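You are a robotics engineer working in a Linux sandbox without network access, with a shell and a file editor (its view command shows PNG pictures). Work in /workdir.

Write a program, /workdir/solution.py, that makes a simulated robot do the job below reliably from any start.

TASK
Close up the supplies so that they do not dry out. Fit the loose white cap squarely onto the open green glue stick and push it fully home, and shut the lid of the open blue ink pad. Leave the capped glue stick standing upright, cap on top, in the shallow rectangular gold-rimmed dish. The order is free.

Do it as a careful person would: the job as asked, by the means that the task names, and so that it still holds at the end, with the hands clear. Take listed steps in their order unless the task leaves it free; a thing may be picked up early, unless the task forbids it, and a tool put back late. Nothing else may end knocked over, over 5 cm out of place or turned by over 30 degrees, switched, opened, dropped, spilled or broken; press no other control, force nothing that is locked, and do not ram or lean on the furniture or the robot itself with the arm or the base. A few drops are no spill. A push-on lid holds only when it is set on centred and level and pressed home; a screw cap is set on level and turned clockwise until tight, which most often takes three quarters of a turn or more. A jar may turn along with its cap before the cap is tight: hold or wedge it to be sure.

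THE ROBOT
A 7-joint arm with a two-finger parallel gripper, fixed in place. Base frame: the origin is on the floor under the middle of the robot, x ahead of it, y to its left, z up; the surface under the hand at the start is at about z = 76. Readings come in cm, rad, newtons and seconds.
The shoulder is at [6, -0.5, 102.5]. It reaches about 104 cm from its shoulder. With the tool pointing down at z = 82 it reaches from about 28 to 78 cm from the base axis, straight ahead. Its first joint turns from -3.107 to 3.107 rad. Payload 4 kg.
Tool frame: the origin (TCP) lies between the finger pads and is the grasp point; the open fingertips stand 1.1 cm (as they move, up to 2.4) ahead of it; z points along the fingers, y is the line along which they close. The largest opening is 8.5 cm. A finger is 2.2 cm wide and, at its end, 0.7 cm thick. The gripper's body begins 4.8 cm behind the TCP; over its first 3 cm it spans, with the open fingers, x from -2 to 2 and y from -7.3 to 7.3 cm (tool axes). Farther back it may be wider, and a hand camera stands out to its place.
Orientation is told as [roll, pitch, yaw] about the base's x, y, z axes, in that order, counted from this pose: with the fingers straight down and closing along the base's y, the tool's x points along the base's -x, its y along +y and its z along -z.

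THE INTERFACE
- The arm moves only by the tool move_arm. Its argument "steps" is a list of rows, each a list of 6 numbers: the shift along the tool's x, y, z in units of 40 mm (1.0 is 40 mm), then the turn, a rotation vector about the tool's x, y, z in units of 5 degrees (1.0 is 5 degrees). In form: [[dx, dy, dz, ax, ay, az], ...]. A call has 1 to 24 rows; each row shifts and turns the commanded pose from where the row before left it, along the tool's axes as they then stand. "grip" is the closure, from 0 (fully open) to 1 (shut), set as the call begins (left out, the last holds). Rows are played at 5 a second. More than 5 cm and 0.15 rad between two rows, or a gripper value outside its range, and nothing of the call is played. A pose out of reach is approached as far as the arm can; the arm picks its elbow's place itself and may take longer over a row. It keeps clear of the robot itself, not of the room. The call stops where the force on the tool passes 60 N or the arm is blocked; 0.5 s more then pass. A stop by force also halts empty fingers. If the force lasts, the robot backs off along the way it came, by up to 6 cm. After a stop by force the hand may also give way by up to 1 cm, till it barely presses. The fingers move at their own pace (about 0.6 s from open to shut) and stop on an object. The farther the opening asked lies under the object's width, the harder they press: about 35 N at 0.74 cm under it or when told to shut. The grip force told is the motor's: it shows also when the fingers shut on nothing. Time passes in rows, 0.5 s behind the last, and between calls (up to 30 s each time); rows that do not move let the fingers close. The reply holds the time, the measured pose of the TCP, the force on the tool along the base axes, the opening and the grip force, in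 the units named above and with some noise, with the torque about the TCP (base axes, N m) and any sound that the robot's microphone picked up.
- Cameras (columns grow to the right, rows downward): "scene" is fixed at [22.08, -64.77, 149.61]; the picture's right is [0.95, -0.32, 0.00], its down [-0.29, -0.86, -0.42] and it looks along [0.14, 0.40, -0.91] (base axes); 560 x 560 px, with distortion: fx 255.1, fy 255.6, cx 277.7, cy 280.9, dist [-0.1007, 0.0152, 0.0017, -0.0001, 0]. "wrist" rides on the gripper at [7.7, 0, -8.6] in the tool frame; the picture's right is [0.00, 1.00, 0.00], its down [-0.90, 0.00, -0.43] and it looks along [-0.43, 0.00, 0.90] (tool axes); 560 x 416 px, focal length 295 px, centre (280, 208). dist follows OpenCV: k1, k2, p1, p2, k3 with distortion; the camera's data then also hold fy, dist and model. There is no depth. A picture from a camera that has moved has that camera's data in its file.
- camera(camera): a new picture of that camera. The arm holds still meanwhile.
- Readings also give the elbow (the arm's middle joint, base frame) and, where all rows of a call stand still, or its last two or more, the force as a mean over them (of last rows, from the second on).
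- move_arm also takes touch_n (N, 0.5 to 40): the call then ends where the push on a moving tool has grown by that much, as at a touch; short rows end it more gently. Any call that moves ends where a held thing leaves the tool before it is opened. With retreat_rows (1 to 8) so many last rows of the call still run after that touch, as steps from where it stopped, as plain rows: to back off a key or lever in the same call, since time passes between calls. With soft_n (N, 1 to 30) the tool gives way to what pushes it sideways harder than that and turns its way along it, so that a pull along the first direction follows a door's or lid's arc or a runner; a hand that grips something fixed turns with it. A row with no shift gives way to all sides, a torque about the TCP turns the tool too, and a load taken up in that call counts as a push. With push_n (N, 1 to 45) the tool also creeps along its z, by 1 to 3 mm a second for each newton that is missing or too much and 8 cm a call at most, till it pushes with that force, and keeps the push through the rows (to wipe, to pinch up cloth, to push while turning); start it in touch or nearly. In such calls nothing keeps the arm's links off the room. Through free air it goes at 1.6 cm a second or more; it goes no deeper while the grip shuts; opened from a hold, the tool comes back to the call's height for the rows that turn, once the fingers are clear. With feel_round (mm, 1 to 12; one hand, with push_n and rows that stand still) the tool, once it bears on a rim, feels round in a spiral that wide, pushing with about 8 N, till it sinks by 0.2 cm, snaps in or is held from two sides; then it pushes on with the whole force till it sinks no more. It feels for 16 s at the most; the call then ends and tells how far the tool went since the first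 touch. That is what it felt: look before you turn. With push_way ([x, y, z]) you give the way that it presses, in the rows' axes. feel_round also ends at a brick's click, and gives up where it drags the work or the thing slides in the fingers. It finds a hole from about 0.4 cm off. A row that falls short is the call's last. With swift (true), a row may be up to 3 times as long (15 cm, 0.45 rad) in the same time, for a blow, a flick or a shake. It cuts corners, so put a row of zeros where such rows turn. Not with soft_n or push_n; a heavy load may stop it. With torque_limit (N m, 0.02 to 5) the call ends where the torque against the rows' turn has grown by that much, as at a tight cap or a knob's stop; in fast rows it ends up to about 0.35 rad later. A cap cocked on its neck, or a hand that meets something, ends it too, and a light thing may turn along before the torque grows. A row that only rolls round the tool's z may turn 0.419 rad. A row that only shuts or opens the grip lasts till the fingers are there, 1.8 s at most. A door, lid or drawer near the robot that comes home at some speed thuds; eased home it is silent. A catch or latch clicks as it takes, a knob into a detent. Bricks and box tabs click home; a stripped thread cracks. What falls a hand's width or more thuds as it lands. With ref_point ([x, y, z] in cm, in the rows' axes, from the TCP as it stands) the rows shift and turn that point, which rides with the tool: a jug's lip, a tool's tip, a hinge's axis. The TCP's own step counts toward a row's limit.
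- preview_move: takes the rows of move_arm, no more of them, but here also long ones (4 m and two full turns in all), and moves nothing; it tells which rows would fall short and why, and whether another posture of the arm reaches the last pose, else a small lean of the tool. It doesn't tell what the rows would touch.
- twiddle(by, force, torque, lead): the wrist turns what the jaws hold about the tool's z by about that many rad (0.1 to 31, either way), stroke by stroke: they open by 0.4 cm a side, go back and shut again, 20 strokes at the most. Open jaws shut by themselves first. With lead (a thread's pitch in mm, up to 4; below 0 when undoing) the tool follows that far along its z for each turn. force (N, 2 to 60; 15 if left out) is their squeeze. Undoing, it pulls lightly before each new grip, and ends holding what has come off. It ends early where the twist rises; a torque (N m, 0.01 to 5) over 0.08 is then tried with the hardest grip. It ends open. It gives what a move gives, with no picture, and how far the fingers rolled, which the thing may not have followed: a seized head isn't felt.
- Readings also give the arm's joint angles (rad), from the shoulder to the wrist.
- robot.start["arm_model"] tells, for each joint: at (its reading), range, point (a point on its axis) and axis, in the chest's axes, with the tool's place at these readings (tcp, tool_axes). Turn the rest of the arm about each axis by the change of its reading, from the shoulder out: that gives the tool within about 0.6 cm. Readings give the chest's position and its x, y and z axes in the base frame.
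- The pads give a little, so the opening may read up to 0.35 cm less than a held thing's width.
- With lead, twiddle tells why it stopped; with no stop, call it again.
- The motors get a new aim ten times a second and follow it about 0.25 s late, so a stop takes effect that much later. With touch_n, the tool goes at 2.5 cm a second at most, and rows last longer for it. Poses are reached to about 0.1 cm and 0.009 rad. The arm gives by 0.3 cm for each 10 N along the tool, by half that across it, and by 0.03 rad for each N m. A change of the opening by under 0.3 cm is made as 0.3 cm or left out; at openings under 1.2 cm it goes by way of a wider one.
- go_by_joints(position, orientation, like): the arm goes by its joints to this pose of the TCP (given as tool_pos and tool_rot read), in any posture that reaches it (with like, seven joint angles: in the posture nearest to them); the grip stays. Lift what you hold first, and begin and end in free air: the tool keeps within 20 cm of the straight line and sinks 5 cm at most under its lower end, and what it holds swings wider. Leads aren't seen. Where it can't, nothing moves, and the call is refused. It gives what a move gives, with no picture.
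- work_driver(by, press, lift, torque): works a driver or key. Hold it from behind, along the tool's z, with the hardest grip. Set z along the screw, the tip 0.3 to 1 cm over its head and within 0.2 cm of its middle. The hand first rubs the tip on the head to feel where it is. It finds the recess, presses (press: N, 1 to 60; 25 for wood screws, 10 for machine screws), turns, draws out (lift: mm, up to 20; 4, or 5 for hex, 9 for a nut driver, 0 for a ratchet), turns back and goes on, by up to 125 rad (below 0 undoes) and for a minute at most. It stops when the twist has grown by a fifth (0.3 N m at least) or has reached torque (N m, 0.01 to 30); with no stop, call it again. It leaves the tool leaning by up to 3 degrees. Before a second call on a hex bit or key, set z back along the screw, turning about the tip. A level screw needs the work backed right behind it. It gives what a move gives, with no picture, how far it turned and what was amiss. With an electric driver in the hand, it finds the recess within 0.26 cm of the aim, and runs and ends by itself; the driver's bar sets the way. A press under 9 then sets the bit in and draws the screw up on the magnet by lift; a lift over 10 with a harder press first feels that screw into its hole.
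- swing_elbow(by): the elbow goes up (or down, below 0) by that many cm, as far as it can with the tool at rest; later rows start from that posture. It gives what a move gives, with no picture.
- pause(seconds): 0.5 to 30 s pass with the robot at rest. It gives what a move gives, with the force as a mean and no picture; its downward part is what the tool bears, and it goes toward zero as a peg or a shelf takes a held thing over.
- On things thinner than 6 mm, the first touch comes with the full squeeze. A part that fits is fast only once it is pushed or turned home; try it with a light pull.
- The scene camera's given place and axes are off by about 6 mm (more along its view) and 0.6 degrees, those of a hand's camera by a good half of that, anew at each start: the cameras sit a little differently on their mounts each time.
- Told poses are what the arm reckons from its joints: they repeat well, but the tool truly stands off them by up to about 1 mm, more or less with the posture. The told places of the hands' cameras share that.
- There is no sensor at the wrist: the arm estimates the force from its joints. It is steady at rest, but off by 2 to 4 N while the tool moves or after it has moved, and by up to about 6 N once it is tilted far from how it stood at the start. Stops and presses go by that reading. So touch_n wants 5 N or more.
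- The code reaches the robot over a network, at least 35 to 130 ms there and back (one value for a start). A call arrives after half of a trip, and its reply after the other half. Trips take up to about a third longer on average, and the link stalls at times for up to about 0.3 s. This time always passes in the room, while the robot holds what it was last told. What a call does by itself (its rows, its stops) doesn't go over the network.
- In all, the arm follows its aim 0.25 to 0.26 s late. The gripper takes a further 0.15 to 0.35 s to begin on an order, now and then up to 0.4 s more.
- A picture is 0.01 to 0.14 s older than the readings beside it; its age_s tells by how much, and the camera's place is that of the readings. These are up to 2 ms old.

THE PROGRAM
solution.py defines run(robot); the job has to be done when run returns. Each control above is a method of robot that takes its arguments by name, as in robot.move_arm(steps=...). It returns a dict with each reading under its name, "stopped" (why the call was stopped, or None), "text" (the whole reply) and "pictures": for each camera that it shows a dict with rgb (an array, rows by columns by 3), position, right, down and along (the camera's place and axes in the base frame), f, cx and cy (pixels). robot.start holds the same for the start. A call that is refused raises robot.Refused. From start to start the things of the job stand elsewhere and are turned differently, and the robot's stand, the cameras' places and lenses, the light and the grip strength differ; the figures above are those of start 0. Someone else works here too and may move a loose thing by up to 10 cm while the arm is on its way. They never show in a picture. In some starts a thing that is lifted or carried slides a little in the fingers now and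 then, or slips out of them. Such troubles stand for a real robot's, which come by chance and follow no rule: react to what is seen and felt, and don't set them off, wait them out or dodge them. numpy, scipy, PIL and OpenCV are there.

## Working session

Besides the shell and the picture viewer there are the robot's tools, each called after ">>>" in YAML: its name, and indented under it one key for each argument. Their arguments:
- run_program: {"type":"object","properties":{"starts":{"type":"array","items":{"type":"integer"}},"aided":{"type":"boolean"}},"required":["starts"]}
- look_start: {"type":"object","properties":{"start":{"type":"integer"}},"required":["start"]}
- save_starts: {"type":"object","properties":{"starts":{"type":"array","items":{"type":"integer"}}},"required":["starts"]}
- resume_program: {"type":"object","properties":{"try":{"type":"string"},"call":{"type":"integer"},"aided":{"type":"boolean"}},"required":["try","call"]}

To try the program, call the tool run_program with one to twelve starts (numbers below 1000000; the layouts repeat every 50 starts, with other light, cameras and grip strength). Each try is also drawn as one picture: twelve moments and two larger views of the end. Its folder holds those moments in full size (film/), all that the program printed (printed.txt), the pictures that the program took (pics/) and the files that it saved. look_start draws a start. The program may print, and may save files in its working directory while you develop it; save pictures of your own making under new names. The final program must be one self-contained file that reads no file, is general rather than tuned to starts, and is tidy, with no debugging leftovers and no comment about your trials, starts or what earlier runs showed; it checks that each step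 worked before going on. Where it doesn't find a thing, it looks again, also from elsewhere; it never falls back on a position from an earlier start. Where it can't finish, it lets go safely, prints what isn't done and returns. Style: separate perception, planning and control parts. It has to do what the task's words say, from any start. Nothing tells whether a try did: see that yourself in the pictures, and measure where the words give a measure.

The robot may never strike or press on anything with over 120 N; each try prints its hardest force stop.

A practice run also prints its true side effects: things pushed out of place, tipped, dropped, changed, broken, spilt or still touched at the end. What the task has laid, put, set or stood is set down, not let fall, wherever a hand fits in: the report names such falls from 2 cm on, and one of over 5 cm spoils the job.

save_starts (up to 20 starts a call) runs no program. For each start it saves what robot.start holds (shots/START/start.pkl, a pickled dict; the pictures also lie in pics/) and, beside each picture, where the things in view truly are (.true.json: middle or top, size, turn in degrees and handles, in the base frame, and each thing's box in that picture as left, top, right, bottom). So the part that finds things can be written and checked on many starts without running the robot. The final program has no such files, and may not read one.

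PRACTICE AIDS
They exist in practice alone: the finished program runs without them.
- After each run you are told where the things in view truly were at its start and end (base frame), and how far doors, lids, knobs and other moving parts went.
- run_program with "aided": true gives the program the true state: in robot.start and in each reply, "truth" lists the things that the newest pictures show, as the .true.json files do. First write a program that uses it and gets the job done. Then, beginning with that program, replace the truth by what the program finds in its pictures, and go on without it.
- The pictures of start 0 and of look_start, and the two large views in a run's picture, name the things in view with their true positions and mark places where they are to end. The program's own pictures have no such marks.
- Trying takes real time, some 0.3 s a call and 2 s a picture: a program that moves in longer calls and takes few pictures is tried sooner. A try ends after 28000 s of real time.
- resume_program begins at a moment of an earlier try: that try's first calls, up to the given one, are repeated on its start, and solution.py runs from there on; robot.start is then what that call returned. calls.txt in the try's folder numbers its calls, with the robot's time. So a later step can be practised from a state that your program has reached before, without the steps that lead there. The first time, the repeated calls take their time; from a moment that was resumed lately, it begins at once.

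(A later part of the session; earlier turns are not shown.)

```bash
cd /workdir; sed -n 1,420p src/d_control.py
```

```text
# ------------------------------------------------------------------------------------------------
# Control
# ------------------------------------------------------------------------------------------------

HANGING = np.diag([-1.0, 1.0, -1.0])  # the tool's axes at zero roll, pitch and yaw
HARD_GRIP = 0.8
TOUCH = 6.0
GREATEST_PRESS = 20.0
ELBOW_ROOM = 10.0  # how far the elbow may stand out sideways
WIDEST_VEER = 33 * DEG  # rows that twist the hand by more would swing the elbow out


class Setback(Exception):
    """A step did not go as planned, and the scene has to be looked at anew."""
    patience = 9  # after so many alike the step is given up


class Blocked(Setback):
    """The hand did not get to where it was sent."""


class Missing(Setback):
    """A search of the whole table did not find a thing."""
    patience = 2


def rows_between(start, end, step, swing):
    """Rows of move_arm that lead from one pose to another in even steps."""
    shift, rotation = end.point - start.point, rotation_between(start, end)
    count = int(max(np.linalg.norm(shift) / step, np.linalg.norm(rotation) / swing)) + 1
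    rows = []
    for index in range(count):
        axes = start.axes @ turn(rotation * index / count)
        rows.append([*(axes.T @ shift / count / 4.0).tolist(), *(rotation / count / (5 * DEG)).tolist()])
    return rows


class Arm:
    """Moves the tool to aims and keeps the newest readings."""
    REST = [0.0] * 6

    def __init__(self, robot):
        self.robot = robot
        self.reading = robot.start
        self.target = self.pose  # the commanded pose, from which rows count
        self.loaded = False
        self.heard = ""

    @property
    def pose(self):
        axes = Rotation.from_euler("xyz", self.reading["tool_rot"]).as_matrix() @ HANGING
        return Pose(np.array(self.reading["tool_pos"], float), axes)

    @property
    def aim(self):
        pose = self.pose if self.pressing else self.target
        x, y, z = pose.axes.T
        return Aim(pose.point, angle_of(np.cross(UP, y)), np.arctan2(x[2], -z[2]))

    @property
    def width(self):
        return self.reading["width"]

    @property
    def load(self):
        """The upward force on the tool."""
        return self.reading.get("mean force", self.reading["wrist_force"])[2]

    @property
    def pressing(self):
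        return np.linalg.norm(self.reading["wrist_force"]) > 2 * TOUCH

    @property
    def elbow_out(self):
        wrist = self.pose.point - WRIST_TO_TCP * self.pose.axes[:, 2]
        return abs((self.reading["elbow"] - SHOULDER) @ direction(bearing(wrist) + np.pi / 2)) > ELBOW_ROOM

    @property
    def holds(self):
        return -0.5 < self.width - HELD_WIDTH < 0.25 and self.reading["finger_force"] > 3.0

    def play(self, rows, **options):
        """Play rows; whether they all ran."""
        for start in range(0, len(rows), 24):
            self.reading = self.robot.move_arm(steps=rows[start:start + 24], **options)
            self.heard += str(self.reading.get("heard", ""))
            if self.reading["stopped"]:
                self.reading = self.robot.move_arm(steps=[self.REST] * 3)
                self.target = self.pose
                return False
        return True

    def rows(self, aims, step, swing):
        pairs = zip([self.target, *aims], aims)
        return [row for start, end in pairs for row in rows_between(start, end, step, swing)]

    def can_follow(self, aims):
        return "would fall short" not in self.robot.preview_move(steps=self.rows(aims, 200.0, 4.0))

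    def push(self, aims, step=3.0, **options):
        """Follow aims that may lead into contact; whether the rows ran to their end."""
        rows = self.rows(aims, step, 0.12) + [self.REST] * 2
        self.target = [self.target, *aims][-1]
        finished = self.play(rows, **options)
        if self.loaded and not self.holds:
            raise Setback("what was held has slipped out")
        return finished

    def glide(self, aims, step=3.0, **options):
        """Follow aims through free air, and keep the elbow up."""
        finished = self.push(aims, step, **options)
        if self.elbow_out:
            self.reading = self.robot.swing_elbow(by=40.0)
        if not finished or self.pressing:
            raise Blocked("the hand met something on its way")

    def move(self, aims, step=3.0, **options):
        """Follow aims through free air, and correct a small miss at the end."""
        for _ in range(2):
            self.glide(aims, step, **options)
            error = max(np.linalg.norm(self.pose.point - self.target.point),
                        20 * np.linalg.norm(rotation_between(self.pose, self.target)))
            if error < 0.2:
                return
            self.target, aims = self.pose, aims[-1:]
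            if error > 2.0:
                break
        if error > 0.6:
            raise Blocked("the arm fell short of its aim")

    def swing_to(self, aim):
        """Go by the joints to an aim in free air, ending with the elbow up and the wrist untwisted;
        whether the arm found a way."""
        if not reachable(aim):
            raise Blocked("the aim is out of reach")
        orientation = Rotation.from_matrix(aim.axes @ HANGING).as_euler("xyz")
        try:
            self.reading = self.robot.go_by_joints(
                position=aim.point.tolist(), orientation=orientation.tolist(), like=posture(aim))
        except self.robot.Refused:
            return False
        self.target = self.pose
        self.push([])
        return True

    def open(self, width):
        self.loaded = False
        self.play([self.REST], grip=float(1 - width / FULL_WIDTH))

    def grasp(self):
        self.play([self.REST], grip=HARD_GRIP)
        self.play([self.REST] * 2)
        self.loaded = self.holds
        if not self.loaded:
            raise Blocked("the fingers did not close on the thing alone")


class Job:
    """The steps of the task. Each looks before it acts and checks its result afterwards."""

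    def __init__(self, robot):
        self.robot = robot
        self.arm = Arm(robot)
        self.table = TableMap()
        self.wood = self.mount = None
        self.seen = {}  # the things by name, as last seen
        self.anchors = {}  # where they were first seen
        self.wallward = np.zeros(3)  # zero while the wall's side is unknown
        self.held = self.held_name = self.held_from = None  # the held thing is in the tool frame
        self.taken = None  # the held thing as it was grasped
        self.held_up = None  # the upward direction in the tool frame when it was last seen
        self.cap_home = self.stick_stored = self.pad_shut = False
        self.blocks = 0  # how often the present step has been blocked
        self.just_raked = False

    # Looking

    def picture(self):
        return self.robot.camera(camera="wrist")["pictures"]["wrist"]

    def view_of(self, picture, tool):
        camera = compose(tool, self.mount)
        cover = moved(hand_shape(self.arm.width), tool)
        if self.held:
            if self.hold_known:
                self.held = fit_in_hand(View(picture, camera, self.wood), tool, self.held, self.held_up)
                self.held_up = tool.axes[2]
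            cover += moved(self.held.parts, tool)
        view = View(picture, camera, self.wood, cover)
        self.table.update(view)
        return view

    def look(self):
        return self.view_of(self.picture(), self.arm.pose)

    def note(self, name, thing):
        self.seen[name] = thing
        self.anchors.setdefault(name, thing.middle)
        if "dish" in self.anchors and "pad" in self.anchors:
            self.wallward = wall_side(self.anchors["dish"], self.anchors["pad"])
        return thing

    def floor_at(self, point):
        inside = "dish" in self.seen and in_dish(point, self.seen["dish"])
        return TABLE_Z + DISH_FLOOR * inside

    def spot(self, name, views, near=SHOULDER, radius=110.0, strictness=1.0):
        """The likely sightings of a thing in these views, the best first. The stick may hide
        part of the dish, so a faint sighting of that will do at its known place."""
        def clear_enough(thing):
            unmoved = dish and apart(thing.middle, dish.middle) < 1.5
            return thing.quality > (FAINT if unmoved else strictness) * LEAST_QUALITY[name]

        floor = self.floor_at(near) if name in ("stick", "cap") else TABLE_Z
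        stick = self.seen.get("stick") if name == "cap" else None
        dish = self.seen.get("dish") if name == "dish" else None
        found = [thing for view, model in itertools.product(views, MODELS[name])
                 for thing in search(view, model, floor, near, radius)
                 if clear_enough(thing)
                 and (thing.middle - SHOULDER) @ self.wallward < ROOM_PAST_DISH
                 and not (stick and overlaps(view, thing, stick))]
        return sorted(found, key=lambda thing: -thing.quality)

    def sweep(self, name, strictness=1.0):
        """Yield each likely sighting of a thing while the camera passes over the whole table."""
        aims = FAR_SURVEY + NEAR_SURVEY if name == "dish" else NEAR_SURVEY + FAR_SURVEY
        for aim in filter(self.obstacles(name).allow, aims):
            self.travel(aim)
            yield from self.spot(name, [self.look()], strictness=strictness)

    def look_along(self, line, thing):
        self.travel(viewpoint(thing.middle, line, self.mount, self.obstacles()) or self.arm.aim)
        return self.look()

    def examine(self, thing, view):
        """Settle how a cap or a fallen stick rests; None if other sides show that it is none."""
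        if thing.shape is not CAP and not thing.lying:
            return thing
        views = [view, self.look_along(UP, thing)]
        thing = triangulate(views, thing)
        if thing.shape is not CAP:
            thing = ends_checked(views, thing)
            return thing if thing.quality > 0.62 else None
        if not stands_out(views, thing):
            return None
        if thing.lying:
            views.append(self.look_along(thing.axis, thing))
            thing = refine(views[-1:], [CAP_SHELL], thing.pose, [0.1, 0.1, 0, 0, 0, 0.05])
        return mouth_checked(views[-1], thing._replace(shape=CAP))

    def inspect(self, name, near, sides, decoys):
        """Look round a point from so many sides; the thing if it is there, and a view of it."""
        aims = lookouts(near, self.mount, self.obstacles(name, self.held_name))
        if self.held:
            aims.sort(key=lambda aim: abs(aim.tilt - self.arm.aim.tilt))
        for aim in (aims[self.blocks % 3:] or aims)[:sides]:
            self.travel(aim)
            view = self.look()
            for guess in self.spot(name, [view], near, 17.0):
                if all(apart(guess.middle, decoy) > 2.0 for decoy in decoys):
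                    thing = self.examine(guess, view)
                    if thing:
                        return self.note(name, thing), view
                    decoys.append(guess.middle)
        return None, None

    def locate(self, name):
        """Get a close look at a thing: first where it was last seen, then wherever it shows.
        If that fails, faint sightings are followed up too, and from more sides."""
        last = [self.seen[name]] if name in self.seen else []
        for strictness, sides in ((1.0, 2), (FAINT, 5)):
            visited, decoys = [], []
            for guess in itertools.chain(last, self.sweep(name, strictness)):
                if all(apart(guess.middle, place) > 2.0 for place in visited + decoys):
                    thing, view = self.inspect(name, guess.middle, sides, decoys)
                    if thing:
                        return thing, view
                    visited.append(guess.middle)
        self.seen.pop(name, None)
        raise Missing(f"the {name} is nowhere to be seen")

    def recheck(self, name, leeway):
        """Measure a thing again from where the hand is; None if it is not where it was."""
        thing = refit(self.look(), name, self.seen[name], leeway)
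        return thing and self.note(name, thing)

    def survey(self):
        """Calibrate the wrist camera and get a first look at the things."""
        start = self.robot.start["pictures"]["wrist"]
        told = compose(inverse(self.arm.pose), Pose(np.array(start["position"]), np.column_stack(
            [start["right"], start["down"], start["along"]])))
        ring = FIRST_SURVEY if bearing(self.arm.pose.point) > FIRST_SURVEY[1].heading else FIRST_SURVEY[::-1]
        self.arm.swing_to(ring[0])
        shots = []
        for aim in ring:
            self.travel(aim, FULL_WIDTH)
            shots.append((self.picture(), self.arm.pose))
        pictures = [picture for picture, _ in shots]
        self.wood = wood_colour(pictures)
        self.mount = find_mount(pictures, told, self.wood, self.arm.width)
        if self.mount is None:
            raise Setback("the fingers don't show clearly enough to calibrate the camera")
        views = [self.view_of(*shot) for shot in shots]
        for name in ("dish", "pad", "stick", "cap"):
            thing = next(itertools.chain(self.spot(name, views), self.sweep(name)), None)
            if thing:
                self.note(name, thing)

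    # Moving and handling

    def obstacles(self, *but):
        return Obstacles([thing for name, thing in self.seen.items() if name not in but], self.wallward)

    def way_to(self, goal):
        start = self.arm.aim
        if apart(start.point, goal.point) < 1.5 and np.linalg.norm(rotation_between(start, goal)) < 0.2:
            return [goal]
        hang = 2.7
        if self.held:
            hang = max(hang, *(-(corners(self.held.parts) @ aim.axes[2]).min() for aim in (start, goal)))
            hang += 0.0 if self.hold_known else 5.0
        nothing_tall = self.held_name == "stick" and self.pad_shut
        return route(start, goal, hang + (ABOVE_CLUTTER if nothing_tall else ABOVE_TALL_THINGS))

    def travel(self, goal, width=None, untwist=False):
        """Go to a goal over the top of everything, and come down to it by feel."""
        options = {} if width is None else {"grip": 1 - width / FULL_WIDTH}
        step = 2.5 if self.held else 3.5
        veer = np.ptp([heading_twist(aim.point, aim.heading) for aim in (self.arm.aim, goal)])
        if untwist or veer > WIDEST_VEER or not self.arm.can_follow(self.way_to(goal)):
            if self.arm.pose.point[2] < FREE_AIR - 1.0:
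                self.arm.glide(self.way_to(aloft(self.arm.aim)), step)
            if not self.arm.swing_to(aloft(goal)):
                for aim in self.way_to(aloft(goal)):
                    self.arm.move([aim], step)
        way = self.way_to(goal)
        before = way[-2] if len(way) > 1 else self.arm.aim
        if before.point[2] - goal.point[2] < 0.5:
            self.arm.move(way, step, **options)
        else:
            self.arm.glide(way[:-1], step, **options)
            self.arm.move([goal], 1.0, touch_n=2 * TOUCH)

    def choose(self, choices, purpose):
        """The best of the planned choices, or another one if the hand has been blocked."""
        if not choices:
            raise Setback(f"there is no clear way to {purpose}")
        return choices[3 * self.blocks % len(choices)]

    def pick(self, name, grasp, width=GRASP_WIDTH):
        """Close in on a thing in stages, measuring it at each, and take it."""
        thing = self.seen[name]
        self.travel(grasp.backed(8.0), width, untwist=True)
        for gap, leeway in ((4.0, 1.5), (0.0, 0.6)):
            before, thing = thing, self.recheck(name, leeway)
            if not thing:
                raise Setback(f"the {name} is no longer where it was")
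            point = compose(thing.pose, compose(inverse(before.pose), grasp)).point
            veer = angle_of(thing.pose.axes[:, 1]) - angle_of(before.pose.axes[:, 1])
            grasp = Aim(point, grasp.heading + wrap(veer), grasp.tilt)
            if not self.arm.push([grasp.backed(gap)], 1.0, touch_n=TOUCH + 2):
                if np.linalg.norm(self.arm.pose.point - grasp.point) > 1.0:
                    raise Blocked(f"the fingers met something on their way to the {name}")
                self.arm.push([self.arm.aim.raised(0.5)])
        tool = self.arm.pose
        self.arm.grasp()
        self.hold(name, held_by(tool, thing))
        self.table.vacate(thing.middle)
        self.held_from = Place(thing.middle * FLAT + self.floor_at(thing.middle) * UP,
                               grasp.heading, lean_of(grasp, thing))

    def hold(self, name, thing):
        self.held = self.taken = thing._replace(quality=1.0)
        self.held_name, self.held_up = name, self.arm.pose.axes[2]

    @property
    def hold_known(self):
        """Whether the held thing last showed where it is thought to be."""
        return self.held.quality > 0.25

    def verify_hold(self, leeway):
        if not self.hold_known or np.linalg.norm(self.held.middle - self.taken.middle) > leeway:
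            raise Setback(f"the {self.held_name} has shifted in the fingers")

    def held_in_room(self):
        return self.held._replace(pose=compose(self.arm.pose, self.held.pose))

    def lower_onto(self, place):
        """Lower the held thing till it touches; whether it now rests squarely at the place."""
        for _ in range(3):
            before = self.held.pose
            self.travel(placing(self.held, place).raised(2.2 if self.hold_known else 8.0))
            self.look()
            if self.held.pose is before:
                break
        aim = placing(self.held, place)
        if not self.hold_known:
            self.arm.push([aim.at_height(place.point[2] + 2.0)], 0.3, touch_n=TOUCH)
            return True
        touched = not self.arm.push([aim.raised(-1.2)], 0.25, touch_n=TOUCH)
        if place.lean:
            return True
        self.look()
        thing = self.held_in_room()
        height = corners(thing.parts)[:, 2].min() - place.point[2]
        askew = abs(wrap(placing(self.held, place).tilt - self.arm.aim.tilt))
        return touched and height < 0.45 and askew < 4 * DEG

    def let_go(self):
        self.seen[self.held_name] = self.held_in_room()
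        self.held = self.held_name = None
        self.arm.open(HELD_WIDTH + 0.7)
        self.arm.open(GRASP_WIDTH + 0.5)
        self.arm.move([self.arm.aim.backed(6.0)], 1.5)

    def set_down(self, places):
        """Set the held thing down at the first of these places that takes it."""
        for place in places:
            if self.lower_onto(place):
                return self.let_go()
```

```bash
cd /workdir; sed -n 420,700p src/d_control.py
```

```text
                return self.let_go()
            self.arm.move([self.arm.aim.raised(2.2)], 1.0)
        raise Setback(f"the {self.held_name} finds no firm footing")

    def handy_places(self, lean):
        return handy_places(self.held, lean, self.arm.pose.point, self.table,
                            list(self.anchors.values()), self.obstacles(self.held_name))

    def set_down_handily(self, lean):
        self.set_down([self.choose(self.handy_places(lean), f"set the {self.held_name} down")] * 2)

    def put_back(self):
        """Set the held thing down where it was taken or near by; failing that, lower it on the spot."""
        try:
            self.arm.move([self.arm.aim.raised(2.2)], 1.0)
            self.look()
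            self.set_down([self.held_from, self.held_from, *self.handy_places(self.held_from.lean)[:2]])
        except Setback:
            self.arm.loaded = False
            if self.arm.holds:
                self.arm.push([self.arm.aim.at_height(TABLE_Z + 2.0)], 0.4, touch_n=TOUCH)

    def free_hand(self):
        """After a setback: put back what is still held, and draw the open hand away."""
        if self.held and self.arm.holds:
            self.put_back()
        if self.held:
            lost = self.held_in_room()
            fall = (lost.middle[2] - TABLE_Z - 1.5) * UP
            self.seen[self.held_name] = lost._replace(pose=Pose(lost.pose.point - fall, lost.pose.axes))
            self.held = self.held_name = None
        self.arm.loaded = False
        if self.arm.holds or self.arm.pose.point[2] < ABOVE_TALL_THINGS + 2.0:
            if self.arm.width > 1.0:
                self.arm.open(np.clip(self.arm.width, GRASP_WIDTH, FULL_WIDTH))
            self.arm.push([self.arm.aim.backed(4.0)], 1.5)

    # The steps of the task

    def shut_lid(self):
        pad, _ = self.locate("pad")
        stroke = self.choose(lid_strokes(pad, self.obstacles("pad")), "shut the lid")
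        self.travel(stroke[0], 0.0, untwist=True)
        if not self.recheck("pad", 0.8):
            raise Setback("the pad is no longer where it was")
        self.arm.move(stroke[1:2], 1.0, touch_n=TOUCH + 2)
        self.arm.push(stroke[2:], 1.0, touch_n=2 * TOUCH)
        self.arm.push([self.arm.aim.raised(-1.5)], 0.3, touch_n=TOUCH + 1)
        self.arm.move([self.arm.aim.raised(3.0)], 1.5)
        self.check_lid()

    def check_lid(self):
        self.pad_shut = False
        for aim in lookouts(self.seen["pad"].middle, self.mount, self.obstacles())[:2]:
            self.travel(aim, FULL_WIDTH)
            pad = shut_pad(self.look(), self.seen["pad"])
            if pad:
                self.note("pad", pad)
                self.pad_shut = True
                return
        raise Setback("the lid is not seen to be shut")

    def hover_over_stick(self):
        """Bring the held cap above the stick, wherever that now stands; its seat there."""
        for _ in range(3):
            stick = self.seen["stick"]
            if not stick.upright:
                break
            seat = self.choose(seats(self.held, stick, self.obstacles("stick", "cap")), "fit the cap")
            self.travel(placing(self.held, seat).raised(4.0).shifted(-1.2 * direction(seat.heading)))
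            stick = self.recheck("stick", 1.5)
            self.verify_hold(0.6)
            if stick:
                return seat._replace(point=stick.pose.point + CAP_SEAT * UP)
            self.locate("stick")
        raise Setback("the stick does not stand ready for its cap")

    def centre_cap(self, seat):
        """Line the cap up just over the glue, by one picture of both; the aim that seats it."""
        gap = GLUE_TOP - CAP_SEAT + 0.7
        correction = np.zeros(3)
        for _ in range(4):
            before = self.held.pose
            aim = placing(self.held, seat).shifted(correction)
            self.arm.move([aim.raised(gap)], 1.0)
            stick = refine([self.look()], OPEN_STICK, self.seen["stick"].pose, [0.3, 0.3, 0, 0, 0, 0])
            self.verify_hold(0.6)
            if stick.quality < 0.45:
                return None
            self.note("stick", stick)
            if self.held.pose is before:
                offset = (stick.pose.point - self.held_in_room().pose.point) * FLAT
                correction += offset
                if np.linalg.norm(offset) < 0.1:
                    return aim.shifted(offset)
        return None

    def press_home(self, aim):
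        """Push the held cap down to its seat till it snaps; whether it then lifts the stick."""
        if self.arm.push([aim.raised(0.7)], 0.35, touch_n=TOUCH):
            unloaded, self.arm.heard = self.arm.load, ""
            for depth in np.arange(0.2, 1.7, 0.2):
                self.arm.push([aim.raised(-depth)], 0.35)
                if "snap" in self.arm.heard or self.arm.load - unloaded > GREATEST_PRESS:
                    break
        self.arm.move([aim.raised(2.3), aim.raised(2.3).shifted(0.7 * aim.axes[:, 1])], 0.7)
        view = self.look()
        return stick_hangs_from(view, self.held_in_room().pose, self.seen["stick"].pose)

    def finish_capping(self, seat):
        """Note that the held cap is home, and stand the stick where a side grasp is possible."""
        self.cap_home = True
        self.seen.pop("cap", None)
        foot = compose(self.held.pose, Pose(-CAP_SEAT * UP, np.eye(3)))
        self.hold("stick", Thing(CAPPED_STICK, foot, 1.0))
        self.held_from = seat._replace(point=seat.point - CAP_SEAT * UP)
        if apart(seat.point, SHOULDER) > SIDE_GRASP_RADIUS:
            self.set_down([self.held_from] * 2)
        else:
            self.set_down_handily(0.0)

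    def fit_cap(self):
        """Take the standing cap and press it onto the stick."""
        grasps = cap_grasps(self.seen["cap"], self.seen["stick"], self.table, self.obstacles("cap"))
        if (not grasps or self.blocks > 1) and self.shove("cap"):
            return None
        self.pick("cap", self.choose(grasps, "take the cap"))
        for _ in range(3):
            seat = self.hover_over_stick()
            aim = self.centre_cap(seat)
            if aim and self.press_home(aim):
                return self.finish_capping(seat)
        raise Setback("the cap does not go home")

    def take_by_cap(self):
        grasps = top_grasps(self.seen["stick"], self.table, self.obstacles("stick", "cap"))
        self.pick("stick", self.choose(grasps, "take the stick"))

    def press_loose_cap(self):
        """Press home a cap that sits on the stick but was not felt to be fast."""
        self.take_by_cap()
        seat = self.held_from._replace(point=self.held_from.point + CAP_SEAT * UP)
        self.hold("cap", Thing(CAP, compose(self.held.pose, Pose(CAP_SEAT * UP, np.eye(3))), 1.0))
        self.held_from = seat
        if not self.press_home(self.arm.aim):
            raise Setback("the cap does not go home")
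        self.finish_capping(seat)

    def rake(self, name):
        """Draw a thing that lies in the dish away from the rim."""
        dish = self.seen["dish"]
        choices = rakes(self.seen[name], dish, self.obstacles(name, "dish"))
        start, end = self.choose(choices, f"draw the {name} off the rim")
        self.travel(start.raised(4.0), WIDE_GRASP, untwist=True)
        self.arm.push([start], 0.5, touch_n=TOUCH)
        self.arm.open(HELD_WIDTH + 0.2)
        self.arm.push([end], 0.4, touch_n=TOUCH)
        self.arm.open(GRASP_WIDTH)
        self.arm.move([self.arm.aim.raised(4.0)], 1.0)

    def shove(self, name):
        """Push a thing away from what hems it in; whether there was a way to do so."""
        strokes = shoves(self.seen[name], self.table, list(self.anchors.values()), self.obstacles(name))
        if strokes:
            start, end = self.choose(strokes, f"push the {name}")
            self.travel(start.raised(4.0), 0.0, untwist=True)
            self.arm.move([start], 0.5, touch_n=TOUCH)
            self.arm.push([end], 0.3, touch_n=TOUCH)
            clear = self.arm.aim.shifted(0.2 * (start.point - end.point))
            self.arm.move([clear, clear.raised(4.0)], 1.0)
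            self.arm.open(FULL_WIDTH)
        return bool(strokes)

    def stand_up(self, name):
        """Stand a fallen thing up, or at least bring it where that can be done next."""
        thing, dish = self.seen[name], self.seen.get("dish")
        holder = "dish" if dish and in_dish(thing.middle, dish, 2.0) else None
        self.just_raked = holder and hemmed_in(thing, dish) and not self.just_raked
        if self.just_raked:
            return self.rake(name)
        choices = righting_grasps(thing, self.table, self.obstacles(name, holder))
        if (not choices or self.blocks > 1) and self.shove(name):
            return None
        choices = choices or righting_grasps(thing, self.table, self.obstacles("stick", "cap", holder))
        grasp, width, lean = self.choose(choices, f"take the fallen {name}")
        self.pick(name, grasp, width)
        self.set_down_handily(lean)

    def carry_to_dish(self):
        if "dish" not in self.seen:
            self.locate("dish")
        grasps = body_grasps(self.seen["stick"], self.seen["dish"], self.table, self.obstacles("stick"))
        if not grasps:
            self.take_by_cap()
            return self.set_down_handily(0.0)
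        self.pick("stick", self.choose(grasps, "take the stick"))
        dish, view = self.locate("dish")
        self.verify_hold(2.2)
        places = dish_places(self.held, places_in_dish(view, dish), self.obstacles("stick", "dish"))
        place = self.choose(places, "stand the stick in the dish")
        others = [other for other in places if apart(other.point, place.point) > 1.0]
        self.set_down([place, place, *others[:1]])

    def next_stick_step(self):
        """Look at the stick and take the one step that its state calls for."""
        stick, _ = self.locate("stick")
        capped = stick.shape is CAPPED_STICK
        self.cap_home = self.cap_home and capped
        if not stick.upright:
            self.stand_up("stick")
        elif not capped:
            cap, _ = self.locate("cap")
            if cap.upright:
                self.fit_cap()
            else:
                self.stand_up("cap")
        elif not self.cap_home:
            self.press_loose_cap()
        elif self.floor_at(stick.middle) > TABLE_Z and in_dish(stick.middle, self.locate("dish")[0]):
            self.stick_stored = True
        else:
            self.carry_to_dish()

    def repeat(self, step, done, tries):
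        """Repeat a step till its end is reached, the tries are used up or it keeps failing alike."""
        setbacks = collections.Counter()  # since the step last went well
        for _ in range(tries):
            if done():
                return
            try:
                step()
                setbacks.clear()
                self.blocks = 0
            except Setback as setback:
                print(f"Setback: {setback}.")
                self.blocks += isinstance(setback, Blocked)
                self.free_hand()
                setbacks[str(setback)] += 1
                if setbacks[str(setback)] >= setback.patience:
                    return

    def do(self):
        self.repeat(self.survey, lambda: self.mount is not None, 3)
        if self.mount is not None:
            self.repeat(self.shut_lid, lambda: self.pad_shut, 3)
            self.repeat(self.next_stick_step, lambda: self.stick_stored, 45)
            self.repeat(self.shut_lid, lambda: self.pad_shut, 2)


def run(robot):
    job = Job(robot)
    job.do()
    goals = {"the ink pad is not shut": job.pad_shut, "the cap is not home": job.cap_home,
             "the glue stick does not stand in the dish": job.stick_stored}
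    undone = [goal for goal, reached in goals.items() if not reached]
    print("Not done: " + "; ".join(undone) + "." if undone else "Done.")
```

```bash
cd /workdir; cat src/a_geometry.py; cat sc_pad.py; cat dev.py
```

```text
"""Shut the ink pad, cap the glue stick and stand it in the dish.

Lengths are in cm, angles in rad and forces in N. The file has five parts: geometry, the shapes
of the things, perception (all by the wrist camera), planning, and control.
"""
import collections
import itertools

import cv2
import numpy as np
from scipy.optimize import least_squares
from scipy.spatial.transform import Rotation

# ------------------------------------------------------------------------------------------------
# Geometry
# ------------------------------------------------------------------------------------------------

UP = np.array([0.0, 0.0, 1.0])
FLAT = np.array([1.0, 1.0, 0.0])
DEG = np.pi / 180
TABLE_Z = 76.0

Pose = collections.namedtuple("Pose", "point axes")
Part = collections.namedtuple("Part", "points colour")  # a convex body; a shape is a list of parts


def turn(vector):
    return Rotation.from_rotvec(vector).as_matrix()


def rotation_between(start, end):
    """The rotation vector, in the start's axes, that leads to the end's axes."""
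    return Rotation.from_matrix(start.axes.T @ end.axes).as_rotvec()


def compose(outer, inner):
    return Pose(outer.point + outer.axes @ inner.point, outer.axes @ inner.axes)


def inverse(pose):
    return Pose(-pose.axes.T @ pose.point, pose.axes.T)


def direction(angle):
    return np.array([np.cos(angle), np.sin(angle), 0.0])


def angle_of(vector):
    return np.arctan2(vector[1], vector[0])


def wrap(angle):
    return (angle + np.pi) % (2 * np.pi) - np.pi


def apart(first, second):
    """The distance as seen from above."""
    return np.linalg.norm((first - second)[..., :2], axis=-1)


def ramp(value, low, high):
    return np.clip((value - low) / (high - low), 0.0, 1.0)


def grid(*ranges):
    return np.array(list(itertools.product(*ranges)), float)


def oblong(length, width, corner):
    """Points round a rectangle with rounded corners that is centred on the origin."""
    angles = np.linspace(0.0, np.pi / 2, 9)
    quarter = np.column_stack([length / 2 - corner * (1 - np.cos(angles)),
                               width / 2 - corner * (1 - np.sin(angles))])
    return np.vstack([quarter * signs for signs in ((1, 1), (-1, 1), (-1, -1), (1, -1))])


def prism(outline, low, high, colour=None):
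    return Part(np.array([[x, y, z] for z in (low, high) for x, y in outline]), colour)


def rod(radius, low, high, colour=None):
    return prism(oblong(2 * radius, 2 * radius, radius), low, high, colour)


def block(xs, ys, zs, colour=None):
    return Part(grid(xs, ys, zs), colour)


def moved(shape, pose):
    return [Part(pose.point + part.points @ pose.axes.T, part.colour) for part in shape]


def corners(shape):
    return np.vstack([part.points for part in shape])


def middle(shape, pose):
    points = corners(shape)
    return pose.point + pose.axes @ (points.min(axis=0) + points.max(axis=0)) / 2


# ------------------------------------------------------------------------------------------------
# Shapes. A thing's origin is the middle of its underside as it stands, with z upward.
# ------------------------------------------------------------------------------------------------

CAP_LENGTH = 2.7
CAP_SEAT = 6.65  # height of the cap's mouth on the stick when it is home
GLUE_TOP = 8.3
KNOB_LENGTH = 0.95
CAP_SHELL = Part(corners([rod(1.29, 0.0, 2.48), rod(1.09, 2.48, CAP_LENGTH)]), "white")
CAP = [CAP_SHELL, rod(1.0, 0.0, 0.0, "dim")]  # the mouth shows as a dim disc
BARREL = [rod(1.22, 0.0, KNOB_LENGTH, "white"), rod(1.25, KNOB_LENGTH, CAP_SEAT, "green")]
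OPEN_STICK = BARREL + [rod(1.03, CAP_SEAT, 7.7, "white"), rod(0.9, 7.7, GLUE_TOP, "white")]
CAPPED_STICK = BARREL + moved([CAP_SHELL], Pose(CAP_SEAT * UP, np.eye(3)))

# The pad's hinge runs along its x, and the lid comes down toward its +y.
HINGE = np.array([0.0, -3.8, 1.0])
LID_ANGLE = 110 * DEG
LID_THICKNESS = 0.85
LID = [block((-5.2, 5.2), (0.1, 7.5), (0.0, LID_THICKNESS), "black")]
OPEN_PAD = [block((-5.0, 5.0), (-3.5, 3.5), (0.0, 1.0), "black"),
            block((-4.5, 4.5), (-3.0, 3.0), (1.2, 1.3), "blue"),
            *moved(LID, Pose(HINGE, turn([LID_ANGLE, 0.0, 0.0])))]
SHUT_PAD = [block((-5.15, 5.15), (-3.7, 3.7), (1.8, 1.85), "white")]

DISH_FLOOR, DISH_RIM = 0.6, 2.0
DISH = [prism(oblong(15.7, 11.1, 1.9), DISH_RIM - 0.1, DISH_RIM, "white")]
DISH_ROOM = np.array([5.8, 3.5])  # how far from the dish's middle the stick stands flat


def finger_reach(width):
    """How far the fingertips stand ahead of the TCP; they swing forward as they close."""
    return 1.1 + 0.95 * (np.sqrt(5.7 ** 2 - (width / 2 - 0.52) ** 2) - 4.3)


def hand_shape(width):
    """The gripper in the tool frame: exact finger pads, and rough colourless hulls of the rest."""
    tip, gap = finger_reach(width), width / 2
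    pad = [(x, y, tip - 3.68 + max(z, 0.0))
           for x, z in oblong(2.2, 7.36, 0.5) for y in (gap, gap + 0.65)]
    back = [(1.1, gap + 0.75, tip - 0.4), (0.6, gap + 1.5, tip - 0.6), (1.9, gap + 1.9, tip - 4.2),
            (-1.2, gap + 0.2, tip - 3.68), (-1.2, gap, tip - 5.0), (1.9, gap + 1.0, tip - 6.0)]
    links = [(x, y, z) for x in (-2.0, 2.0) for y, z in
             ((gap + 0.5, tip - 4.2), (gap + 3.3, tip - 5.0), (0.9, -7.0), (7.5, -7.0))]
    fingers = [Part(np.array(points) * [1, side, 1], colour) for side in (-1, 1)
               for points, colour in ((pad, "black"), (back, None), (links, None))]
    return fingers + [block((-2.2, 2.2), (-4.5, 4.5), (-8.0, -5.4))]



def scenario(spy):
    rng = np.random.default_rng(int(spy.start['pictures']['wrist']['rgb'].sum()))
    state = dict(done=False)
    sl = Job.shut_lid
    def g(self):
        sl(self)
        if state['done']: return
        state['done'] = True
        kind = KINDS[int(rng.integers(len(KINDS)))]; name = kind.split('_')[0]
        pad = self.seen['pad']; thing, _ = self.locate(name)
        obs = self.obstacles(name); opts = []
        for (ax, half, length) in ((0, 5.2, 3.7), (1, 3.75, 5.2)):
            for sg in (-1, 1):
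                out = sg * pad.pose.axes[:, ax]; along = np.cross(UP, out)
                edge = pad.pose.point + half * out + rng.uniform(-.4, .4) * length * along
                if ax == 1 and sg == 1: edge = edge + 0.9 * out
                point = edge + 5.0 * out
                if self.table.clutter(point + grid((-3, 0, 3), (-3, 0, 3), [0]) + 2 * out) > .5: continue
                for hd in (angle_of(along), angle_of(-along)):
                    for tilt in ((0,) if kind == 'cap_up' else (60, 70)):
                        pt = thing.middle if name == 'cap' else thing.pose.point + 4.6 * UP
                        for sw in (0, 30, -30, 55, -55):
                            grasp = Aim(pt, bearing(pt) + sw * DEG, tilt * DEG).backed(TIP_GRASP)
                            place = Place(point, hd, 0.0 if kind == 'cap_up' else np.pi / 2)
                            aim = placing(held_by(grasp, thing), place)
                            opts.append((rng.uniform(0, 1.5) + abs(sw) / 20 + abs(heading_twist(point, hd)) / 3, [grasp, grasp.backed(8), aim, aim.backed(6), aim.raised(8)], (grasp, place, edge, out, along)))
        ch = ranked(opts, GRASP_WIDTH, obs)
        if not ch: builtins.print('no set-up for', kind); return
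        grasp, place, edge, out, along = ch[0]; builtins.print('set-up', kind)
        self.pick(name, grasp); self.lower_onto(place); self.let_go()
        self.arm.move([self.arm.aim.raised(5)])
        self.look(); t = np.array(self.robot.truth[TN[name]]['centre']); t[2] = 76
        skew = rng.uniform(-2.5, 2.5) * (name == 'stick')
        st = [fingertips_at(t + 3.6 * out + skew * along + .5 * UP, angle_of(out) + k * np.pi / 2, tl * DEG, 0.0) for tl in (0, 15, 30) for k in range(4)]
        st = min(filter(reachable, st), key=lambda a: abs(heading_twist(a.point, a.heading)) + a.tilt)
        lead = max((corners(moved(hand_shape(0.0), Pose(*st[:1], st.axes)))[corners(moved(hand_shape(0.0), Pose(*st[:1], st.axes)))[:, 2] < 78] - edge) @ -out)
        self.travel(st.raised(5), 0.0, True); self.arm.move([st], .6)
        self.arm.push([st.shifted((lead + 2.75) * out)], .12); self.arm.push([self.arm.aim.shifted(.8 * out), self.arm.aim.shifted(.8 * out).raised(6)], .5)
        self.arm.open(FULL_WIDTH); L('SETUP DONE', kind, 'edge', edge, 'out', out)
    Job.shut_lid = g
    def stop(self): raise SystemError('enough')
    Job.fit_cap = stop


# ---- development wrapper ----
import time, traceback, functools, builtins, pickle, os
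_LOG = open('log.txt', 'w')
def L(*a): builtins.print(*a, file=_LOG, flush=True)
_run = run
TN = {'stick': 'glue stick', 'cap': 'glue stick cap', 'pad': 'blue ink pad', 'dish': 'gold-rimmed dish'}
KNOWN = {'stopped','text','pictures','truth','time_s','tool_pos','tool_rot','wrist_force','moment','width','finger_force','joint angles','elbow','chest position','chest axes','mean force','heard',"joints allow a turn about the tool's z of"}
class Spy:
    def __init__(s, robot): s._r = robot; s.truth = {}; s.n = 0; s.t = 0; s.npic = 0; s._upd(robot.start)
    def _upd(s, d):
        for t in d.get('truth') or []: s.truth[t['name']] = t
        s.t = d.get('time_s', s.t)
    def __getattr__(s, k):
        f = getattr(s._r, k)
        if k in ('start', 'Refused'): return f
        def call(**kw):
            try: d = f(**kw)
            except s._r.Refused as e: L('  REFUSED', k, str(e)[:200], {a: np.round(b, 2).tolist() for a, b in kw.items() if a != 'steps'}); raise
            s.n += 1; s._upd(d)
            if k == 'camera': s.npic += 1
            elif k == 'preview_move':
                if 'would fall short' in d: L('    preview', d['would fall short'][:150])
            else:
                L('    #%d %s n=%d' % (s.n, k[:4], len(kw.get('steps', []))), {a: (round(b, 2) if isinstance(b, float) else b) for a, b in kw.items() if a in ('grip', 'touch_n')} or '', d['tool_pos'], 'F', d['wrist_force'], 'w', d['width'], d['finger_force'], 'q', np.round(d['joint angles'], 2).tolist(), 't', d['time_s'], (d['stopped'] or '')[:60], d.get('heard') or '', {a: str(b)[:200] for a, b in d.items() if a not in KNOWN} or '')
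            return d
        return call
def _desc(t): return '%s q%.2f mid %s ax %s' % ({id(CAP): 'cap', id(OPEN_STICK): 'open', id(CAPPED_STICK): 'capped', id(OPEN_PAD): 'openpad', id(SHUT_PAD): 'shutpad', id(DISH): 'dish'}[id(t.shape)], t.quality, t.middle.round(2), t.axis.round(2))
def _truth(job, name):
    t = job.robot.truth.get(TN[name]); return '' if not t else 'TRUE %s tilt %s' % (t['centre'], t.get('tilt'))
SHOTS = []
def instrument():
    for n in ('survey', 'shut_lid', 'check_lid', 'fit_cap', 'stand_up', 'carry_to_dish', 'press_loose_cap', 'pick', 'locate', 'lower_onto', 'let_go', 'free_hand', 'hover_over_stick', 'centre_cap', 'press_home', 'recheck', 'take_by_cap', 'examine', 'rake', 'shove'):
        def wrapf(f, n=n):
            def g(self, *a):
                L('>', n, *[x for x in a if isinstance(x, str)])
                try: r = f(self, *a)
                except Exception as e: L('< %s raised %r' % (n, e)); raise
                if n in ('lower_onto', 'press_home') or (r is None and n in ('centre_cap', 'recheck', 'examine')): L('< %s %s' % (n, r))
                return r
            return g
        if hasattr(Job, n): setattr(Job, n, wrapf(getattr(Job, n)))
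    note = Job.note
    def note2(self, name, thing): L('  note', name, _desc(thing), _truth(self, name)); return note(self, name, thing)
    Job.note = note2
    view_of = Job.view_of
    def view2(self, picture, tool):
        b = self.held; v = view_of(self, picture, tool)
        SHOTS.append(dict(picture=picture, tool=tool, width=self.arm.width, wood=self.wood, mount=self.mount, truth=dict(self.robot.truth), held=None if not b else (self.held_name, tuple(b.pose)), n=self.robot.n))
        SHOTS[-1]['tool'] = tuple(tool); SHOTS[-1]['mount'] = tuple(self.mount)
        L('  shot', len(SHOTS) - 1, ('held ' + _desc(self.held_in_room()) + (' SLID' if self.held.pose is not b.pose else '') + ' ' + _truth(self, self.held_name)) if b else '')
        return v
    Job.view_of = view2
def run(robot):
    instrument(); spy = Spy(robot); t0 = time.process_time()
    try:
        if 'scenario' in globals(): scenario(spy)
        _run(spy)
    except Exception: L(traceback.format_exc()); builtins.print(traceback.format_exc()[-200:] if 'enough' not in traceback.format_exc()[-30:] else 'enough')
    finally:
        pickle.dump(SHOTS, open('shots.pkl', 'wb')); builtins.print('t=%.0f calls=%d pics=%d cpu=%.0f' % (spy.t, spy.n, spy.npic, time.process_time() - t0))
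```

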